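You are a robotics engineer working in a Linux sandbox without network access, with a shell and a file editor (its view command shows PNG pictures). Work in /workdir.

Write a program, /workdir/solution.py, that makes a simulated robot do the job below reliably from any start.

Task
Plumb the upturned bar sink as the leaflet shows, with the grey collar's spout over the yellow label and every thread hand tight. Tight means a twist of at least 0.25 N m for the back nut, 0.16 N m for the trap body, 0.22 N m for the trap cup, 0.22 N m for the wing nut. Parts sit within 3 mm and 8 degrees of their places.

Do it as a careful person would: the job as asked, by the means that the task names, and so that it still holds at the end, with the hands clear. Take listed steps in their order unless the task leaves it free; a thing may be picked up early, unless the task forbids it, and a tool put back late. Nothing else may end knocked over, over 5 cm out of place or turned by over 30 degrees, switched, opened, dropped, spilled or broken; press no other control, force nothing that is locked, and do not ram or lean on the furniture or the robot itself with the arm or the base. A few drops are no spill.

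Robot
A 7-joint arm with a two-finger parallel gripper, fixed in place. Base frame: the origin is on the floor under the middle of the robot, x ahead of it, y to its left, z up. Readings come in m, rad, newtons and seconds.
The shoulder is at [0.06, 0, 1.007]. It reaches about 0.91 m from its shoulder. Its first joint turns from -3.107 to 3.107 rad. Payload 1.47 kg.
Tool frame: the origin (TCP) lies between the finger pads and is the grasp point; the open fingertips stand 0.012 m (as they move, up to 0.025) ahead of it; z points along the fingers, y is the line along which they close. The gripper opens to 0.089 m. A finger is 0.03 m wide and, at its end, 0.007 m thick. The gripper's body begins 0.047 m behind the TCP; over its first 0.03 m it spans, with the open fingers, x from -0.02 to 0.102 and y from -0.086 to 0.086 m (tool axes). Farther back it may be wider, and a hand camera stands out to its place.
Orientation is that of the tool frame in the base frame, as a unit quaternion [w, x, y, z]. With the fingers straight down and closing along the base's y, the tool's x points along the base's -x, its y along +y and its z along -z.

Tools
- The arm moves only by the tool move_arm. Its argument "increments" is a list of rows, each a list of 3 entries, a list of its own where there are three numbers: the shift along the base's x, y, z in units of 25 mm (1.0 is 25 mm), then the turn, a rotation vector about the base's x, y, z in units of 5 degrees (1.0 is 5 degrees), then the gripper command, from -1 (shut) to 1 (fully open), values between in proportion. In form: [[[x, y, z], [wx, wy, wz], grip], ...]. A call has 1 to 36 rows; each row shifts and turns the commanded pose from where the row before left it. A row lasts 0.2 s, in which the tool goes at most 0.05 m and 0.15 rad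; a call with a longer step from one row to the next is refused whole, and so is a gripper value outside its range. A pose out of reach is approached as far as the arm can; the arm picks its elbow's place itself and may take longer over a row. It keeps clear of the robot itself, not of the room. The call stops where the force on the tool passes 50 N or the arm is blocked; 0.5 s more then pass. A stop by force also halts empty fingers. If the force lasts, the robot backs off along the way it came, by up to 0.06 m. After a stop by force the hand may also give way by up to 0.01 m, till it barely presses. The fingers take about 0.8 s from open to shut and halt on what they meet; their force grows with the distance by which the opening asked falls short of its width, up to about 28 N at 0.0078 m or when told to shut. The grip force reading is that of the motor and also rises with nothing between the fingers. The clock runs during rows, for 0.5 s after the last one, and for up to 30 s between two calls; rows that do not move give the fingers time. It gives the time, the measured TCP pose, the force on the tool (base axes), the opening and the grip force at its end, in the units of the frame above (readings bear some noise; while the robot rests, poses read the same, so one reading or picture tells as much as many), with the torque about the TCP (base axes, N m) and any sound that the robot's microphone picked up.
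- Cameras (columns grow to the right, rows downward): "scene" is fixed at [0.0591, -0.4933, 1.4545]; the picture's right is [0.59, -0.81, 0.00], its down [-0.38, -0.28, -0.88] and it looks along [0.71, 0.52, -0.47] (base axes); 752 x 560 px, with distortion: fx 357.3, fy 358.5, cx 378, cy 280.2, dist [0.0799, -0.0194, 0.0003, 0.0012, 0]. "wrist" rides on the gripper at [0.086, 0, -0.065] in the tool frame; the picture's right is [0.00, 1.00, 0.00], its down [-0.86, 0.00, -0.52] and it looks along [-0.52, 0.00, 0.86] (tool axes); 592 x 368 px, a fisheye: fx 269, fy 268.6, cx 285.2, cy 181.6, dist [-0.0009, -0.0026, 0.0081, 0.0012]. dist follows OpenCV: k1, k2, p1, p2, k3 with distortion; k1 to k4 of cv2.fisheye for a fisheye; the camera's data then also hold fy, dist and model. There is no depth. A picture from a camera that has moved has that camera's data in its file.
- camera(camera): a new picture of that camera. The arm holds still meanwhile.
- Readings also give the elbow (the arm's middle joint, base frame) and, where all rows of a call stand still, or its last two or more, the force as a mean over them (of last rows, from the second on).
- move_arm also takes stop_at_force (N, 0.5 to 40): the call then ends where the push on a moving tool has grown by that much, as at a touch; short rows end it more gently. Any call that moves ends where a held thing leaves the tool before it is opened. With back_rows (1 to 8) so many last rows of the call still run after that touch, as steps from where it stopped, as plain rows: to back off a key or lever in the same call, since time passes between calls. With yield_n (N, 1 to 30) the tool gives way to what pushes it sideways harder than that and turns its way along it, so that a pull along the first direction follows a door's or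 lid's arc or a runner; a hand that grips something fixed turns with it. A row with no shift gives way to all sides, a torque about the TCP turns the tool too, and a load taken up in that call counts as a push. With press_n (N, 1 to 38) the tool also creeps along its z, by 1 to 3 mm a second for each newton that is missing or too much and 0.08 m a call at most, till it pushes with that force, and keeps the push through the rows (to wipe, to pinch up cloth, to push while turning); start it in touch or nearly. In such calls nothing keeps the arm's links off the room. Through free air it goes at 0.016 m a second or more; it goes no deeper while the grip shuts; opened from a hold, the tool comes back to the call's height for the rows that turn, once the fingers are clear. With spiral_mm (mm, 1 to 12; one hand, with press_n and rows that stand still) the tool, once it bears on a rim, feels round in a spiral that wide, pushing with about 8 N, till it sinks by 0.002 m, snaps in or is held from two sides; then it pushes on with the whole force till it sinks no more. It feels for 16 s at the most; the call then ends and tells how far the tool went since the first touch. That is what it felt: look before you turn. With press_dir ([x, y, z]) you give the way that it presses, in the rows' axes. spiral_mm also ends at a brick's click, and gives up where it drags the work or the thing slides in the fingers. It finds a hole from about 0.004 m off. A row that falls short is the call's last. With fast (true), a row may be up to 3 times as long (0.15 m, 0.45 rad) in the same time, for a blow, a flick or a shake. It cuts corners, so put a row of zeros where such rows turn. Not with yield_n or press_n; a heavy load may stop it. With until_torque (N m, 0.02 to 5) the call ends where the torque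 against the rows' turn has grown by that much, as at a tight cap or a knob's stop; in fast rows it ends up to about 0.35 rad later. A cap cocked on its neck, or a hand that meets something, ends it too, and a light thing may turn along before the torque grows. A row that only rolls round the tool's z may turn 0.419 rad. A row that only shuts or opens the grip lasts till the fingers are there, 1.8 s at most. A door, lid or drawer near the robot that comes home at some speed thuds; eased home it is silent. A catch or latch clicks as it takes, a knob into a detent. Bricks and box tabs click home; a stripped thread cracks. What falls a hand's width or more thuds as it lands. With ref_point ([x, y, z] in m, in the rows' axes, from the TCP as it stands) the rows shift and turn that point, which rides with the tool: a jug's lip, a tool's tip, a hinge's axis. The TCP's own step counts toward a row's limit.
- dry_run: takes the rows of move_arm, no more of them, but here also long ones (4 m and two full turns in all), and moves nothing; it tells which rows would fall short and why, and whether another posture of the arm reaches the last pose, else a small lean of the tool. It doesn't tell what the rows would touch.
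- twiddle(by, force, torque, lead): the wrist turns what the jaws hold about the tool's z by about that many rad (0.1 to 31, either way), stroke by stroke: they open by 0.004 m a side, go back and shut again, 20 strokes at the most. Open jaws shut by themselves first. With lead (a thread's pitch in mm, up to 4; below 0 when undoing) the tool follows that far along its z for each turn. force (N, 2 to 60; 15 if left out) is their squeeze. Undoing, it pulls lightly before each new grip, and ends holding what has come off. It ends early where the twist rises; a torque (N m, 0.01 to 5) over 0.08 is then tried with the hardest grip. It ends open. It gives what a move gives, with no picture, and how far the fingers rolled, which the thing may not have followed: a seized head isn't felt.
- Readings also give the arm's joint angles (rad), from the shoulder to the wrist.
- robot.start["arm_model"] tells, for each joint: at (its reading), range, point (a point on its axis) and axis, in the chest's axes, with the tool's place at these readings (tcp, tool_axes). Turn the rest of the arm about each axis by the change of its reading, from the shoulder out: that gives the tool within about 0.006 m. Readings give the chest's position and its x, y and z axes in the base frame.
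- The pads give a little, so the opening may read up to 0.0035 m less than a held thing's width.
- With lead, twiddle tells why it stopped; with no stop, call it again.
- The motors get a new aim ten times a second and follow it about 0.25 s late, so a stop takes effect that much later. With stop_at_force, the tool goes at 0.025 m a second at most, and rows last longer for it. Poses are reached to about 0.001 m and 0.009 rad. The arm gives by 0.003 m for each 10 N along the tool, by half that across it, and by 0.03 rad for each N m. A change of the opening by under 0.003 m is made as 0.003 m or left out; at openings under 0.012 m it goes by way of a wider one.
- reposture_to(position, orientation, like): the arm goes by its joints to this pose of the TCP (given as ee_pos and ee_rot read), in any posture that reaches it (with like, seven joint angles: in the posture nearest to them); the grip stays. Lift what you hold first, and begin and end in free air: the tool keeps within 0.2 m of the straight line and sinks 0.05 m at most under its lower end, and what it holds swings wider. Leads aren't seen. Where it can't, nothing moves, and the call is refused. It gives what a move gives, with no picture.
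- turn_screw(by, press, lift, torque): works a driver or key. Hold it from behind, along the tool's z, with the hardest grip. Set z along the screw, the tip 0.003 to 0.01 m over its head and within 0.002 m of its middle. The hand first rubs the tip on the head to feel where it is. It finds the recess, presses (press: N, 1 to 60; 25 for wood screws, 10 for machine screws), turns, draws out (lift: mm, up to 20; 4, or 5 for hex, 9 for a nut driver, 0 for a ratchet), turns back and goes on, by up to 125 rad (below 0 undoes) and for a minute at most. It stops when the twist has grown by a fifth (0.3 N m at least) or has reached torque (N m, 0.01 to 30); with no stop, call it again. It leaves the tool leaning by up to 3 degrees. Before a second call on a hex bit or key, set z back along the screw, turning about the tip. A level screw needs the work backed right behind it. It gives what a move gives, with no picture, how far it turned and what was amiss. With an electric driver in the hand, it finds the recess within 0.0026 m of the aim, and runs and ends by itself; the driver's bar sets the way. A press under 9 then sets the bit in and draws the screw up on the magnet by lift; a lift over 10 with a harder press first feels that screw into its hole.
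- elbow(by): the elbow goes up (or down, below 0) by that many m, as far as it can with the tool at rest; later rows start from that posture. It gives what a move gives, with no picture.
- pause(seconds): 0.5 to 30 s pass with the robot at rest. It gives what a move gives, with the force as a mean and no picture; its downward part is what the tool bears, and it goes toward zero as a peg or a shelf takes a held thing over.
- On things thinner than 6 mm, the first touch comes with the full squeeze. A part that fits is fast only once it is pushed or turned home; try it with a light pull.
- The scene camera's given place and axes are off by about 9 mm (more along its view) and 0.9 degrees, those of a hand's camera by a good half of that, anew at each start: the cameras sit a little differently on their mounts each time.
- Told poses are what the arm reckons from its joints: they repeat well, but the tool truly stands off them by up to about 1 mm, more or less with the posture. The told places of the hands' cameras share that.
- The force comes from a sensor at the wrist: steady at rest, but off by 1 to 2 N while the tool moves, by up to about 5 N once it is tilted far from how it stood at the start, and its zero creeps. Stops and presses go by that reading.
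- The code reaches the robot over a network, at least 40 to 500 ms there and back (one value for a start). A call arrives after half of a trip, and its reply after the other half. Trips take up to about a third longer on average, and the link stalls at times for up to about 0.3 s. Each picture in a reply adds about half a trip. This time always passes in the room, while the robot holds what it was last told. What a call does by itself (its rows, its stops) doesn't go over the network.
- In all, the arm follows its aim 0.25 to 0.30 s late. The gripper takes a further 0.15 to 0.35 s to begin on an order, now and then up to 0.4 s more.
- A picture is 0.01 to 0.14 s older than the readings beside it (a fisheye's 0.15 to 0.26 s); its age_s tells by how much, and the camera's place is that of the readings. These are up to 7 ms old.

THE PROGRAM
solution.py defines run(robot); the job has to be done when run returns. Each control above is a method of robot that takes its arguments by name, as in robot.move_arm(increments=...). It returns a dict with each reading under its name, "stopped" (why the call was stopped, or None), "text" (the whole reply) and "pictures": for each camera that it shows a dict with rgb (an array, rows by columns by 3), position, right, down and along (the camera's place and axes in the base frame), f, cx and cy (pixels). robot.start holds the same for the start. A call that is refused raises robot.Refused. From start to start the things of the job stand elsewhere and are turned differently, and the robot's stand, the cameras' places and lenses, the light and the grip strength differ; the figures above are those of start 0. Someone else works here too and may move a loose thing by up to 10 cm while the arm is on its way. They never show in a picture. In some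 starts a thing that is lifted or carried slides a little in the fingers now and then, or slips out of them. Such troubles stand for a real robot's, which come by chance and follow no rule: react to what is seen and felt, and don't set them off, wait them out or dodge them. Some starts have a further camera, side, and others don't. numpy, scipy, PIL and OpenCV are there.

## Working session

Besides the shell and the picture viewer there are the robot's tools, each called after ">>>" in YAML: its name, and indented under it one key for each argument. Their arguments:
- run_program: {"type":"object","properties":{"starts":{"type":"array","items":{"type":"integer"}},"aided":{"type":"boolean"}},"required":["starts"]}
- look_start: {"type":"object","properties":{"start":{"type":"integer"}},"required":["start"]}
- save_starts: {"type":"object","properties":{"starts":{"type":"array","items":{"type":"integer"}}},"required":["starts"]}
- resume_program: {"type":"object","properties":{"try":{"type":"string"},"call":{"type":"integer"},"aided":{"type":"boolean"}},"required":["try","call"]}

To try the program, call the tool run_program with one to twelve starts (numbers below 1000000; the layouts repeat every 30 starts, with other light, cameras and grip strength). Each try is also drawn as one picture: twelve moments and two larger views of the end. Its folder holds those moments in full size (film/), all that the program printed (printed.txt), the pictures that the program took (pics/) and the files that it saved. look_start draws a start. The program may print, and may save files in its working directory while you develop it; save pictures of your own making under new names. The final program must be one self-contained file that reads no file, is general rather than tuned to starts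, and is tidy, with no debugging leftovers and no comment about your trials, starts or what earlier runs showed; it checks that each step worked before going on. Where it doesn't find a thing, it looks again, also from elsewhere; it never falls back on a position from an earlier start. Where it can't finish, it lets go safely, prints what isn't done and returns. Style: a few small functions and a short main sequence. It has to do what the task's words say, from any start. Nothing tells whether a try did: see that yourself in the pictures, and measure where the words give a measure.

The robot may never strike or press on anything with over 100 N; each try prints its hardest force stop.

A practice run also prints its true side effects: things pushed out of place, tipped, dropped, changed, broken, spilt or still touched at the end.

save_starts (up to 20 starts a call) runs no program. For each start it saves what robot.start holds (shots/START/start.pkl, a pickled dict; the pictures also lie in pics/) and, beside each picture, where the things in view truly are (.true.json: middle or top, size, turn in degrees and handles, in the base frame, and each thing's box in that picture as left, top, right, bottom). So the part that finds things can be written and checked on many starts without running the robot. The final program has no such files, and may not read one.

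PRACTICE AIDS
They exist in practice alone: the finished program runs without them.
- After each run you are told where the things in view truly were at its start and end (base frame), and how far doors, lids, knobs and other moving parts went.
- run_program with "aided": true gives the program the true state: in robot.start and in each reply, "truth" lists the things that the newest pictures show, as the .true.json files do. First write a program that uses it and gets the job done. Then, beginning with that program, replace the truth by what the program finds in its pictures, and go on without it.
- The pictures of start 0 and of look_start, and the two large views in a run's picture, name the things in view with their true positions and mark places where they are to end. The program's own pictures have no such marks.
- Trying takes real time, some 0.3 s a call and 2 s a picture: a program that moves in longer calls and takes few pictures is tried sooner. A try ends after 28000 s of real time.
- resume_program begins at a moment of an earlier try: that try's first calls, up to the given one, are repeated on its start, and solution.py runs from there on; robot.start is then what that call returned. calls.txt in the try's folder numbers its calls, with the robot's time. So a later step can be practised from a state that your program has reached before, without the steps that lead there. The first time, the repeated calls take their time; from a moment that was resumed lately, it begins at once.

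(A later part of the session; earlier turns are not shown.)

View /tmp/a.png

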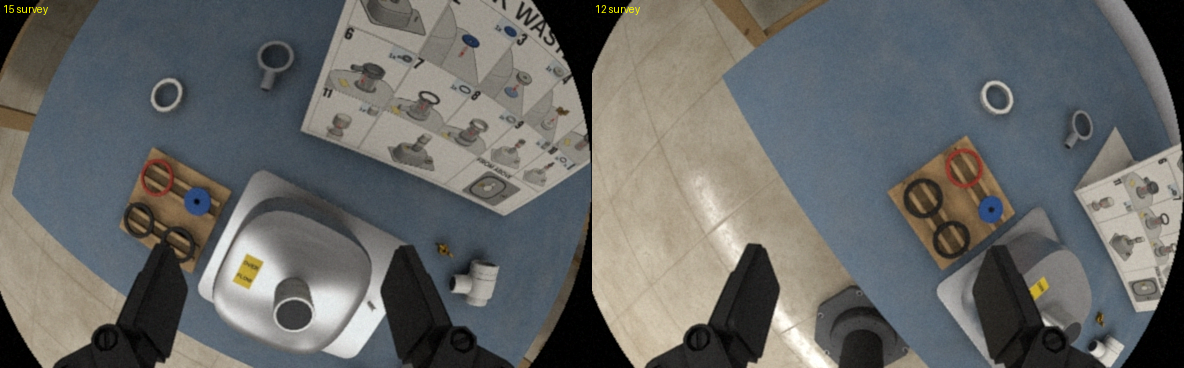

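```bash
cd /workdir; wc -l src/*; cat src/1_* src/2_* src/3_*
```

```text
  327 src/1_model.py
  171 src/2_sight.py
  191 src/3_arm.py
  209 src/4_bench.py
  260 src/5_pick.py
  322 src/6_fit.py
 1480 total
"""Plumb an upturned bar sink as its leaflet shows, by the wrist camera and by touch.

Poses are 4 x 4 matrices in the base frame; lengths are in m, angles in rad.
"""
from dataclasses import dataclass
from itertools import product

import cv2
import numpy as np
from numpy.linalg import inv, norm
from scipy.optimize import least_squares
from scipy.spatial import ConvexHull
from scipy.spatial.transform import Rotation


class Trouble(Exception):
    """A step did not work."""


# ---------------------------------------------------------------- geometry

def frame(pos, yaw=0.0, pitch=0.0, roll=0.0):
    pose = np.eye(4)
    pose[:3, :3] = Rotation.from_euler("ZYX", [yaw, pitch, roll]).as_matrix()
    pose[:len(pos), 3] = pos
    return pose


def hand(pos, yaw, tilt=0.0, roll=0.0):
    """A tool pose: fingers down, the camera on the side of yaw, leaning back by tilt."""
    return frame(pos, yaw, -tilt, np.pi + roll)


def leaning(lean, x, z=0.0, spin=0.0):
    """The frame of a thing that has its foot at x and z, is spun about its axis and leans towards x."""
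    return frame((x, 0, z), 0, lean) @ frame((), spin)


def nudge(change):
    """The pose made of a shift and a rotation vector."""
    pose = frame(change[:3])
    pose[:3, :3] = Rotation.from_rotvec(change[3:]).as_matrix()
    return pose


def between(start, end):
    """The shift and the rotation vector that lead from one pose to another."""
    return np.r_[(end - start)[:3, 3], Rotation.from_matrix(end[:3, :3] @ start[:3, :3].T).as_rotvec()]


def raised(pose, by):
    return frame((0, 0, by)) @ pose


def carry(pose, points):
    return np.asarray(points) @ pose[:3, :3].T + pose[:3, 3]


def unit(vectors):
    return vectors / (norm(vectors, axis=-1, keepdims=True) + 1e-12)


def wrap(angle):
    return (angle + np.pi) % (2 * np.pi) - np.pi


def heading(pose):
    return np.arctan2(pose[1, 0], pose[0, 0])


def slant_of(pose):
    return np.arcsin(min(norm(pose[2, :2]), 1))


def grid(centre, reach, cell, z=0.0):
    steps = np.arange(-round(reach / cell), round(reach / cell) + 1) * cell
    x, y = np.meshgrid(steps + centre[0], steps + centre[1])
    return np.dstack([x, y, np.full_like(x, z)])


def outside(boxes, points):
    """Distance in plan from rounded boxes, each (x, y, half length, half width, rounding)."""
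    gaps = []
    for x, y, half_x, half_y, rounding in boxes:
        beyond = abs(points[..., :2] - (x, y)) - (half_x, half_y)
        gaps.append(norm(np.maximum(beyond, 0), axis=-1) + np.minimum(beyond.max(-1), 0) - rounding)
    return np.min(gaps, axis=0)


def disc(radius):
    return [(0, 0, 0, 0, radius)]


# An outline has one row for each point of an edge: the point, its tangent, the side that it is seen from
# and, where the point lies on the axis of a rod, the rod's radius.

UP, DOWN, OUT, IN = (0, 1), (0, -1), (1, 0), (-1, 0)


def circle(radius, z, side=UP):
    """A level circle that is seen from one side."""
    angles = np.linspace(0, 2 * np.pi, 60, endpoint=False)
    out = np.c_[np.cos(angles), np.sin(angles), 0 * angles]
    return np.hstack([radius * out + (0, 0, z), np.cross((0, 0, 1), out), side[0] * out + (0, 0, side[1]), 0 * out[:, :1]])


def line(start, end, z, count):
    start, end = np.r_[start, z], np.r_[end, z]
    return np.hstack([np.linspace(start, end, count), np.tile([*unit(end - start), 0, 0, 1, 0], (count, 1))])


def rod(start, end, radius, count):
    axis = unit(np.subtract(end, start))
    return np.array([[*point, *(side * axis), 0, 0, 0, radius] for point in np.linspace(start, end, count) for side in (1, -1)])


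def rectangle(x0, x1, half, z, corner, count):
    return np.vstack([line((x0 + corner, y), (x1 - corner, y), z, count) for y in (-half, half)]
                     + [line((x, corner - half), (x, half - corner), z, count) for x in (x0, x1)])


def ring(radius, bore, height):
    """The edges of a flat ring, as its rounded corners show them."""
    return np.vstack([circle(radius, height), circle(bore, height - 0.0004), circle(radius, 0.0003, OUT), circle(bore, 0.0005, IN)])


def flanks(radius, foot, top):
    return rod((0, 0, foot + 0.002), (0, 0, top - 0.002), radius, round((top - foot) / 0.003))


def pipe_end(radius, bore, z, side):
    return np.vstack([circle(radius, z, OUT), circle(radius, z, side), circle(bore, z, side)])


def stub(radius, end, count):
    """A pipe that sticks out of a round part."""
    return np.vstack([rod((0, 0, 0.034), (0, 0, end - 0.002), radius, count), circle(radius, end, OUT)])


def placed(outline, pose):
    rot = pose[:3, :3].T
    return np.hstack([carry(pose, outline[:, :3]), outline[:, 3:6] @ rot, outline[:, 6:9] @ rot, outline[:, 9:]])


# ---------------------------------------------------------------- the things of the job

TABLE = 0.74
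FLANGE = 0.743
RAILS = 0.756

# Brightness, red over blue and green over both, as logarithms against the table's colour: middle and spread.
COLOURS = {
    "table": ((0, 0, 0), (9, 0.12, 9)),
    "blue": ((0, -0.7, 0), (9, 0.3, 9)),
    "red": ((0, 1.15, -0.27), (9, 0.5, 0.14)),
    "brass": ((0, 1.35, 0.34), (9, 0.85, 0.24)),
    "yellow": ((0.2, 1.35, 0.44), (0.5, 0.5, 0.16)),
    "wood": ((0, 0.78, 0.06), (9, 0.25, 0.06)),
    "white": ((0.4, 0.3, 0), (0.7, 0.13, 0.08)),
    "steel": ((0.2, 0.27, 0), (9, 0.13, 0.08)),
    "grey": ((-0.2, 0.19, 0), (0.7, 0.09, 0.08)),
    "black": ((-0.9, 0.35, 0), (0.45, 0.3, 0.1)),
}


@dataclass(eq=False)
class Shape:
    """How a thing looks and what room it takes, in its own frame."""
    name: str
    colour: str
    boxes: list                 # its plan
    height: float
    levels: tuple = (0,)        # heights at which the plan is looked for
    bore: float = 0.0
    period: float = 0.0         # the turn after which it looks the same, 0 if round
    outline: np.ndarray = None
    origin: float = 0.0         # height of its frame over what it lies on

    @property
    def radius(self):
        return max(np.hypot(abs(x) + half_x, abs(y) + half_y) + rounding for x, y, half_x, half_y, rounding in self.boxes)

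    def yaws(self, step):
        return np.arange(0, self.period, step) if self.period else [0]


@dataclass(eq=False)
class Part(Shape):
    """A shape that is picked up."""
    width: float = 0.0          # between the fingers
    tips: float = 0.0           # height of the fingertips in its frame
    grip_x: float = 0.0
    sides: tuple = (0,)         # 0: it is taken across its width; 1 or -1: by its wall on that side
    along: bool = False         # the fingers have to lie along its x
    spare_grips: tuple = ()     # for a tight spot, each as grip_x, the hand's turn against its x, and width
    becomes: Shape = None       # if it is not upright: what it is once the hand has tipped it
    laid: np.ndarray = None     # the frame of that in this one
    tilt: float = 0.0           # of the hand that takes it for that
    crown: np.ndarray = None    # its round top edges, if it hides the mouth that it goes on

    @property
    def soft(self):
        return 0 not in self.sides


@dataclass
class Step:
    """Where a part goes. Heights are those of the part's foot."""
    part: Part
    post: float                 # place of the stud or the tail along the sink's x
    mouth: np.ndarray           # outline of what it goes over or into
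    rim: float                  # height of that mouth
    rests: float                # where it stops when lowered
    seat: float                 # where it ends
    yaw: float = None           # its turn against the sink, if that matters
    turn: float = 0.0           # length of its thread
    twist: float = 0.0          # torque to tighten it to
    push: float = None          # opening of the fingers that push it home


def rubber(name, colour, bore, height):
    return Part(name, colour, disc(0.029), height, (height,), bore, outline=ring(0.029, bore, height - 0.0007),
                width=0.058, tips=0.001, sides=(1, -1))


LABEL_EDGE = rectangle(-0.069, -0.047, 0.02, 0.1002, 0.002, 10)
FLANGE_EDGE = rectangle(-0.1147, 0.1847, 0.1147, 0.0027, 0.03, 30)
TAIL_EDGE = circle(0.01775, 0.156)
NECK_EDGE = np.vstack([circle(0.0227, 0.074), circle(0.0168, 0.074)])
BODY_EDGE = np.vstack([NECK_EDGE, circle(0.0285, 0.058, OUT), rod((0, -0.036, 0.0425), (0, -0.058, 0.0425), 0.0155, 12)])
TUBE_EDGE = np.vstack([circle(0.0159, 0.075), circle(0.01275, 0.075)])
CUP_EDGE = circle(0.0283, 0.052)

SINK = Shape("sink", "steel", [(0.035, 0, 0.135, 0.1, 0.015)], 0.004, (0.003,), period=2 * np.pi,
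             outline=np.vstack([TAIL_EDGE, LABEL_EDGE, FLANGE_EDGE]))
LABEL = Shape("label", "yellow", [(-0.058, 0, 0.011, 0.02, 0)], 0.1, (0.1,))
BOWL = Shape("bowl", "steel", [(0, 0, 0.047, 0.047, 0.05)], 0.1)
REST = Shape("seal rest", "wood", [(0, 0, 0.075, 0.075, 0)], 0.004, (0.008,), period=np.pi / 2)
REST_RAILS = [(0, y, 0.07, 0.003, 0) for y in (-0.05, -0.026, 0.026, 0.05)]
LEAFLET = Shape("leaflet", "white", [(0, 0, 0.21, 0.011, 0)], 0.03, (0.01,), period=np.pi)

WASHER = Part("blue washer", "blue", disc(0.021), 0.004, (0.004,), 0.0045, outline=ring(0.0208, 0.0045, 0.0034),
              width=0.042, tips=-0.002)
DISC = Part("clamp disc", "steel", disc(0.022), 0.009, (0.001, 0.009), outline=ring(0.0216, 0.0053, 0.0089),
            width=0.044, tips=0.002)
WING_NUT = Part("wing nut", "brass", disc(0.009) + [(0, 0, 0.02, 0.002, 0)], 0.02, (0.005, 0.015), period=np.pi,
                outline=np.vstack([ring(0.0085, 0.0049, 0.011)] + [line((0.013 * x, y), (0.019 * x, y), 0.018, 6)
                                                                   for x in (-1, 1) for y in (-0.002, 0.002)]),
                width=0.018, tips=0.004, along=True)
GASKETS = [rubber(f"{which} black gasket", "black", 0.022, 0.005) for which in ("lower", "upper")]
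COLLAR = Part("overflow collar", "grey", disc(0.028) + [(0.04, 0, 0.016, 0.0085, 0)], 0.018, (0.002, 0.016), 0.022,
              period=2 * np.pi, width=0.056, tips=0.004, sides=(0, 1, -1),
              outline=np.vstack([ring(0.028, 0.0218, 0.017), placed(stub(0.0085, 0.056, 15), leaning(np.pi / 2, 0, 0.009))]))
NUT = Part("back nut", "white", disc(0.028), 0.012, (0.001, 0.012), 0.0215, outline=ring(0.028, 0.0218, 0.0109),
           width=0.056, tips=0.0025)
BODY = Part("trap body", "white", disc(0.028) + [(0, -0.04, 0.015, 0.0205, 0)], 0.074, (0.03, 0.055),
            period=2 * np.pi, outline=BODY_EDGE, width=0.0453, tips=0.061, crown=NECK_EDGE)
SEAL = rubber("red seal", "red", 0.0235, 0.004)
TUBE = Part("dip tube", "grey", disc(0.016), 0.075, (0.002, 0.04, 0.075),
            outline=np.vstack([TUBE_EDGE, circle(0.0159, 0, OUT)]), width=0.0318, tips=0.055, crown=TUBE_EDGE)
CUP = Part("trap cup", "white", disc(0.029), 0.057, (0.002, 0.052), width=0.057, tips=0.035,
           outline=np.vstack([CUP_EDGE, circle(0.0283, 0, OUT)]), crown=CUP_EDGE)


def fallen(part, edges, lie, boxes, height, **rest):
    """A part as it lies when it is not upright; unless laid says otherwise, the hand tips it the whole way back."""
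    usual = dict(period=2 * np.pi, along=True, width=part.width, becomes=part, laid=lie)
    return Part(part.name, part.colour, boxes, height, outline=placed(edges, lie), **usual | rest)


def lying_body(side):
    boxes = [(0, 0, 0.029, 0.028, 0), (0.037, 0, 0.008, 0.0225, 0), (0.0135, 0.045 * side, 0.015, 0.0155, 0)]
    return fallen(BODY, WHOLE_BODY, leaning(np.pi / 2, -0.029, 0, np.pi / 2 + 1.36 * side), boxes, 0.029,
                  origin=0.028, tips=-0.011, grip_x=0.047, spare_grips=((-0.022, 0, 0.057), (0.008, np.pi / 2, 0.074)))


WHOLE_BODY = np.vstack([pipe_end(0.0227, 0.0168, 0.074, UP), flanks(0.0227, 0.06, 0.074), circle(0.0283, 0.058, OUT),
                        flanks(0.028, 0, 0.058), pipe_end(0.028, 0.022, 0, DOWN),
                        placed(stub(0.0155, 0.0605, 25), frame((0, 0, 0.0425), 0, 0, np.pi / 2))])
WHOLE_CUP = np.vstack([circle(0.025, 0.057, OUT), flanks(0.0285, 0, 0.051), pipe_end(0.0285, 0.023, 0, DOWN)])
WHOLE_TUBE = np.vstack([pipe_end(0.0159, 0.01275, 0.075, UP), flanks(0.0159, 0, 0.075), pipe_end(0.0159, 0.01275, 0, DOWN)])
WHOLE_WING_NUT = np.vstack([pipe_end(0.0085, 0.0049, 0, DOWN)]
                           + [placed(rectangle(*span, 0.008, 0.001, 0.001, 15), frame((0, 0, 0.0116), 0, 0, -np.pi / 2))
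                              for span in ((-0.0196, -0.0077), (0.0077, 0.0196))])

LYING_BODY = lying_body(-1)
PROPPED_BODY = fallen(BODY, WHOLE_BODY, leaning(0.68, -0.028, 0.018, np.pi / 2), [(0, 0, 0.036, 0.022, 0.006)], 0.073,
                      levels=(0.033, 0.053), width=0.057, tips=0.042)
UPTURNED_BODY = fallen(BODY, WHOLE_BODY, leaning(2.72, -0.01, 0.077, np.pi / 2), disc(0.029), 0.08, levels=(0.045, 0.075),
                       width=0.057, tips=0.051, becomes=LYING_BODY, laid=leaning(1.15, 0, 0.05))
HEADSTANDING_BODY = fallen(BODY, WHOLE_BODY, leaning(np.pi, 0, 0.074), disc(0.029), 0.074, levels=(0.045, 0.074), width=0.057,
                           tips=0.053, spare_grips=((0, np.pi / 2, 0.057),), becomes=LYING_BODY, laid=leaning(1.3, 0, 0.045))
LYING_CUP = fallen(CUP, WHOLE_CUP, leaning(np.pi / 2, -0.026), [(0, 0, 0.026, 0.0285, 0), (0.028, 0, 0.003, 0.025, 0)], 0.029,
                   origin=0.0285, tips=-0.011, grip_x=0.024, spare_grips=((-0.02, 0, 0.057), (0.0025, np.pi / 2, 0.057)),
                   laid=leaning(1.38, -0.026))
UPTURNED_CUP = fallen(CUP, WHOLE_CUP, leaning(np.pi, 0, 0.057), disc(0.029), 0.057, levels=(0.057,), bore=0.02, period=0,
                      along=False, tips=0.031, becomes=LYING_CUP, laid=leaning(1.3, 0, 0.03))
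LYING_TUBE = fallen(TUBE, WHOLE_TUBE, leaning(np.pi / 2, -0.0375), [(0, 0, 0.0375, 0.016, 0)], 0.016, period=np.pi,
                    origin=0.016, tips=-0.009, grip_x=0.033, spare_grips=((0, 0, 0.0318), (0, np.pi / 2, 0.075)))
LYING_WING_NUT = fallen(WING_NUT, WHOLE_WING_NUT, leaning(2.23, -0.0075, 0.014, np.pi / 2),
                        [(-0.0045, 0, 0.007, 0.009, 0), (0.003, 0, 0.006, 0.02, 0)], 0.022, levels=(0.009,),
                        width=0.04, tips=0.002, tilt=-0.35, laid=leaning(1.63, -0.0075, 0.014, np.pi / 2))

# The ways in which a part may lie about, the usual one first.
FORMS = {part: [part] for part in (WASHER, SEAL, *GASKETS, DISC, NUT, COLLAR)} | {
    CUP: [CUP, LYING_CUP, UPTURNED_CUP],
    BODY: [LYING_BODY, BODY, lying_body(1), PROPPED_BODY, UPTURNED_BODY, HEADSTANDING_BODY],
    WING_NUT: [WING_NUT, LYING_WING_NUT], TUBE: [TUBE, LYING_TUBE]}

STUD = 0.145
ON_TAIL = dict(post=0, mouth=TAIL_EDGE, rim=0.896)
ON_STUD = dict(post=STUD, mouth=FLANGE_EDGE, rim=0.774)
ON_NECK = dict(post=0, mouth=placed(NECK_EDGE, frame((0, 0, 0.142))), rim=0.956)
STEPS = [
    Step(WASHER, **ON_STUD, rests=0.747, seat=0.744, push=0.022),
    Step(DISC, **ON_STUD, rests=0.748, seat=0.748, push=0.022),
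    Step(WING_NUT, **ON_STUD, rests=0.7645, seat=0.757, turn=40.0, twist=0.32),
< truncated lines 326-414 >
...view.pose @ nudge(change[6:])), points)
                pixels.append((view.picture["f"] * (np.sum(planes * seen, 1) + outline[:, 9]) / norm(seen, axis=1))[ok])
            return np.concatenate([*pixels, 30 * values])

        best = least_squares(misses, np.zeros(len(free)), loss="cauchy", f_scale=max(0.4, 200 * reach), x_scale=0.001)
        change = np.zeros(12)
        change[free] = best.x
        pose = pose @ nudge(change[:6])
        mount += change[6:]
    in_sight = sum(np.sum(view.facing(placed(outline, pose))) for view in views)
    return pose, np.sum(abs(best.fun[:-len(free)]) < 0.8) / max(in_sight, 1)


def sweep(view, outline, pose, reach, turns, cell=0.001, pixels=0.8):
    """Of the poses within reach and turned by one of some turns, the one that lays an outline on the most contrast."""
    shifts = grid((0, 0), reach, cell).reshape(-1, 3)
    best = (-1, pose)
    for turn in turns:
        turned = pose @ frame((), turn)
        seen = placed(outline, turned)
        facing = view.facing(seen)
        if facing.any():
            support = np.sqrt(np.minimum(view.contrast(seen[facing], shifts, pixels), 60)).mean(0)
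            best = max(best, (support.max(), frame(shifts[support.argmax()]) @ turned), key=lambda option: option[0])
    return best[1]


def trace(view, outline, pose, reach, turns=(0,)):
    """Find an outline within reach of where it should be, and turned by about one of some turns."""
    return refine([view], outline, sweep(view, outline, pose, reach, turns), PLAN + YAW * (len(turns) > 1), (0.0013, 0.001, 0.001))


def table_tone(views):
    """The colour of the table: the bluest large surface in front of the robot."""
    points = grid((0.6, 0.15), 0.3, 0.005, TABLE)
    tones = np.vstack([view.sample(view.tones, points).reshape(-1, 3) for view in views])
    tones = tones[np.isfinite(tones[:, 0])]
    return np.median(tones[tones[:, 1] < np.percentile(tones[:, 1], 40)], axis=0)


def likeness(views, white_point, colour, points):
    """How much points look like a colour, 0 to 1, with most trust in the views from straight above."""
    middle, spread = COLOURS[colour]
    total, weights = 0.0, 0.02
    for view in views:
        like = np.exp(-np.sum(((view.sample(view.tones, points) - white_point - middle) / spread) ** 2, axis=-1) ** 2)
        weight = np.isfinite(like) * unit(view.pose[:3, 3] - points)[..., 2] ** 4
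        total, weights = total + weight * np.nan_to_num(like), weights + weight
    return total / weights


def matches(views, white_point, shape, points, yaws):
    """For each yaw and each point of a grid: how much more of its colour lies within the shape than round it."""
    cell = points[0, 1, 0] - points[0, 0, 0]
    band = max(0.007, 3 * cell)
    seen = np.mean([likeness(views, white_point, shape.colour, points + (0, 0, z)) for z in shape.levels], axis=0)
    near = grid((0, 0), shape.radius + band, cell)
    scores = []
    for yaw in yaws:
        gap = outside(shape.boxes, carry(frame((), -yaw), near))
        if shape.bore:
            gap = np.maximum(gap, shape.bore - norm(near, axis=-1))
        face = np.clip(0.5 - gap / cell, 0, 1)
        rim = np.clip(0.5 - (gap - band) / cell, 0, 1) - face
        scores.append(cv2.filter2D(seen, -1, face / face.sum() - rim / rim.sum(), borderType=cv2.BORDER_CONSTANT))
    return np.array(scores)


def best_match(scores, points, yaws):
    yaw, *cell = np.unravel_index(scores.argmax(), scores.shape)
    return scores.max(), frame(points[tuple(cell)], yaws[yaw])


def trace_askew(view, outline, pose):
    """Find the outline of a flat part that leans on something, whichever way."""
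    starts = [pose @ frame((), way) @ leaning(0.4, 0, 0, -way) for way in np.arange(0, 6.2, np.pi / 4)]
    return max((refine([view], outline, sweep(view, outline, start, 0.014, [0], 0.002, 2.5), SPACE + SLANT,
                       (0.004, 0.003, 0.002, 0.0013, 0.001)) for start in starts), key=lambda option: option[1])


def recognise(view, white_point, form, place, ground):
    """Fit a form near a place, by its colour and then by its edges. Gives how well each fits, and the pose."""
    points, yaws = grid(place, 0.04 + form.radius, 0.002, ground + form.origin), form.yaws(0.1)
    near = norm(points[..., :2] - place, axis=-1) < 0.025
    score, pose = best_match(matches([view], white_point, form, points, yaws) * near, points, yaws)
    if form.height > 0.025 or form.becomes:
        pose = sweep(view, form.outline, pose, 0.024, yaws, 0.002, 2.5)
    level, share = trace(view, form.outline, pose, 0.007, np.arange(-0.15, 0.16, 0.03) if form.period else [0])
    if share < 0.55 and form.height < 0.02:
        askew, fit = trace_askew(view, form.outline, raised(pose, 0.008 * (ground < RAILS)))
        if fit > share + 0.15:
            return score, fit, askew
    return score, share, level

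# ---------------------------------------------------------------- the arm

WRIST_LIMIT = 2.9       # of the last joint, either way
SQUEEZE = 0.011         # the fingers are told to shut by this much less than a part's width
CROSSING = 0.56         # the wrist keeps within this radius while the arm swings round


def tip(width):
    """How far the fingertips stand ahead of the TCP at an opening."""
    return np.sqrt(0.055 ** 2 - (width / 2 - 0.009) ** 2) - 0.0297


def hand_balls(width, tool):
    """Balls that cover the fingers, the gripper and the camera at a tool pose, each as its middle and radius."""
    finger = [(x, width / 2 + y, z, radius) for x in (-0.011, 0, 0.011) for y, z, radius in (
        (0.004, tip(width) - 0.004, 0.004), (0.006, tip(width) - 0.018, 0.007), (0.013, -0.02, 0.012), (0.029, -0.04, 0.013))]
    body = [(0, 0.035, -0.075, 0.03), (0, 0, -0.13, 0.045), (0.045, 0, -0.1, 0.025), (0.086, 0, -0.085, 0.027)]
    balls = np.vstack([np.array(finger + body) * (1, side, 1, 1) for side in (1, -1)])
    return np.c_[carry(tool, balls[:, :3]), balls[:, 3]]


class Arm:
    """The robot, with the pose that it was last told (aim) and the one that it reads (pose)."""

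    def __init__(self, robot):
        self.robot, start = robot, robot.start
        model, chest = start["arm_model"], frame(start["chest position"])
        chest[:3, :3] = np.transpose(start["chest axes"])
        self.zero, self.limits = np.array(model["at"]), np.array(model["range"]).T
        self.pivots, self.axes = carry(chest, model["point"]), unit(np.array(model["axis"]) @ chest[:3, :3].T)
        self.tool = frame(carry(chest, model["tcp"]))
        self.tool[:3, :3] = chest[:3, :3] @ np.transpose(model["tool_axes"])
        self.width = start["opening"]
        self.read(start)
        self.aim = self.pose

    def read(self, reply):
        w, x, y, z = reply["ee_rot"]
        self.pose = frame(reply["ee_pos"])
        self.pose[:3, :3] = Rotation.from_quat([x, y, z, w]).as_matrix()
        self.joints, self.opening = np.array(reply["joint angles"]), reply["opening"]
        self.twist, self.stopped = reply["torque"][2], reply["stopped"]
        self.holds = reply["grip_force"] > 0.7 and self.opening > 0.002

    def chain(self, joints):
        """The tool's pose, and each joint's pivot and axis."""
        pose, pivots, axes = np.eye(4), [], []
        turns = Rotation.from_rotvec(self.axes * (joints - self.zero)[:, None]).as_matrix()
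        for turn, pivot, axis in zip(turns, self.pivots, self.axes):
            pivots.append(carry(pose, pivot))
            axes.append(pose[:3, :3] @ axis)
            pose = pose @ np.vstack([np.c_[turn, pivot - turn @ pivot], (0, 0, 0, 1)])
        return pose @ self.tool, np.array(pivots), np.array(axes)

    def bearing(self, pos):
        return np.arctan2(*(pos[:2] - self.pivots[0, :2])[::-1])

    def outwards(self, pose, by):
        return frame(by * unit(pose[:2, 3] - self.pivots[0, :2])) @ pose

    def posture(self, goal):
        """Joint angles for a pose with the elbow up, or None."""
        bearing = self.bearing(goal[:3, 3])
        side = np.sign(np.sin(np.arctan2(goal[1, 2], goal[0, 2]) - bearing))
        joints = np.array([bearing, 0.3, 0, 1.5, 0, 1, wrap(bearing - heading(goal))] if goal[2, 2] < -0.3 else
                          [bearing - 0.5 * side, 0.6, 0, 2.1, 1.6 * side, 1.6, -2.8 * side])
        for _ in range(40):
            pose, pivots, axes = self.chain(joints)
            error = between(pose, goal) * (1, 1, 1, 0.3, 0.3, 0.3)
            if norm(error) < 0.0005:
                return joints
            rates = np.r_[np.cross(axes, pose[:3, 3] - pivots).T, 0.3 * axes.T] * (1, 1, 0, 1, 1, 1, 1)
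            change = rates.T @ np.linalg.solve(rates @ rates.T + 1e-4 * np.eye(6), error)
            joints = np.clip(joints + change * min(1, 0.4 / abs(change).max()), *self.limits)
        return None

    def reaches(self, goal):
        """Whether a pose can be held with something to spare in the arm's length and in the wrist."""
        postures = (self.posture(self.outwards(goal, by)) for by in (0.008, 0))
        return all(joints is not None and abs(joints[6]) < WRIST_LIMIT + 0.05 and joints[5] > 0.15 for joints in postures)

    def balls(self, goal, width, joints=None):
        """Balls that cover the hand and the forearm at a pose, with the arm in about some posture."""
        pose, pivots, axes = self.chain(self.posture(goal) if joints is None else joints)
        pivots += (goal - pose)[:3, 3]
        spans = (pivots[3:5], pivots[5] + np.outer((-0.05, 0.05), axes[5]), carry(goal, [(0, 0, -0.15), (0, 0, -0.27)]))
        links = np.vstack([np.linspace(*span, 6) for span in spans])
        return np.vstack([hand_balls(width, goal), np.c_[links, np.full(len(links), 0.048)]])

    def run(self, rows, **options):
        """Shift and turn the aim row by row. Tells whether the call was stopped."""
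        grip = float(np.clip(self.width / 0.0444 - 1, -1, 1))
        increments = [[(row[:3] / 0.025).tolist(), (np.degrees(row[3:]) / 5).tolist(), grip] for row in rows]
        self.read(self.robot.move_arm(increments=increments, **options))
        for row in rows:
            self.aim = frame(self.aim[:3, 3]) @ nudge(row) @ frame(-self.aim[:3, 3]) @ self.aim
        if self.stopped or "press_n" in options:
            self.aim = self.pose
        return bool(self.stopped)

    def send(self, shift, turn, count, still=0, **options):
        return self.run([np.r_[shift, turn] / count] * count + [np.zeros(6)] * still, **options)

    def follow(self, way):
        """Move through poses that lie close together."""
        for start in range(0, len(way), 36):
            if self.run([between(*pair) for pair in zip([self.aim] + way[start:], way[start:start + 36])]):
                raise Trouble(f"a move was stopped ({self.stopped})")

    def go(self, goal, width=None, step=0.04, still=0, **options):
        """Move straight to a pose. Tells whether the call was stopped."""
        self.width = self.width if width is None else width
        shift, turn = np.split(between(self.aim, goal), 2)
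        count = int(np.clip(np.ceil(max(norm(shift) / step, norm(turn) / 0.13)), 1, 36 - still))
        return self.send(shift, turn, count, still, **options)

    def move(self, goal, width=None, **options):
        """Move straight through free air, and once more if the hand ends a little off."""
        for _ in range(2):
            stopped = self.go(goal, width, **options)
            miss = norm((goal - self.pose)[:3, 3])
            if miss < 0.0016 and not stopped:
                return
            self.aim = self.pose
            if stopped or miss > 0.012:
                raise Trouble(f"the hand did not get through ({self.stopped})")

    def feel(self, goal, force=4.0, step=0.003):
        """Move slowly until the pose or a touch. Tells whether it touched."""
        return self.go(goal, step=step, stop_at_force=force)

    def grip(self, width):
        self.go(self.aim, width, still=2)

    def clamp(self, width, tolerance=0.005):
        """Shut the fingers on a thing. Tells whether something of that width is between them."""
        self.grip(max(width - SQUEEZE, 0))
        return self.holds and abs(self.opening - width) < tolerance

    def roll(self, angle, rate=0.4, lead=0.0, **options):
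        """Turn the upright hand clockwise as seen from above, by rate in each row, sinking by lead for each rad."""
        self.send((0, 0, -lead * angle), (0, 0, -angle), int(np.clip(np.ceil(abs(angle) / rate), 1, 36)), **options)

    def settle(self, goal, point):
        """Creep until a point that rides with the tool stands where it does at the goal."""
        for _ in range(4):
            error = carry(goal, point) - carry(self.pose, point)
            if norm(error[:2]) < 0.0004:
                break
            self.send(0.6 * error, (0, 0, 0), 1, still=1)
        self.aim = goal

    def way_up(self, pose, height):
        """Poses that lead from a pose up to a height, drawing in as far as the arm's length asks."""
        way = [pose]
        while way[-1][2, 3] < height - 0.001:
            near_limit = self.posture(self.outwards(way[-1], 0.1)) is None
            above = raised(way[-1], min(height - way[-1][2, 3], 0.07 if near_limit else 1))
            way.append(next((p for p in (self.outwards(above, -by) for by in np.arange(0, 0.12, 0.01))
                             if self.posture(self.outwards(p, 0.008)) is not None), above))
        wrist = norm(carry(way[-1], (0, 0, -0.2))[:2] - self.pivots[0, :2])
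        return way[1:] + [self.outwards(way[-1], CROSSING - wrist)] * int(wrist > CROSSING + 0.005)

    def swing(self, goal, joints, splits=2):
        """Go to a pose by the joints, in two halves if the robot finds no way at once."""
        x, y, z, w = Rotation.from_matrix(goal[:3, :3]).as_quat()
        try:
            self.read(self.robot.reposture_to(position=goal[:3, 3].tolist(), orientation=[w, x, y, z], like=joints.tolist()))
        except self.robot.Refused:
            if not splits:
                raise
            middle = (self.joints + joints) / 2
            half_way = self.chain(middle)[0]
            self.swing(raised(half_way, (goal - half_way)[2, 3]), middle, splits - 1)
            self.swing(goal, joints, splits - 1)
        self.aim = self.pose if self.stopped else goal
        if self.stopped:
            raise Trouble(f"a move was stopped ({self.stopped})")

    def travel(self, goal, height, width=None):
        """Rise to a height, swing over and come down to a pose, ready to stop at a touch."""
        for pose in self.way_up(self.aim, height):
            self.move(pose)
        first, *rest = [goal, *self.way_up(goal, height)][::-1]
        joints = self.posture(first)
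        if joints is None:
            raise Trouble("a pose is out of reach")
        self.swing(first, joints)
        for pose in rest or [goal]:
            self.move(pose, width, stop_at_force=8)
```

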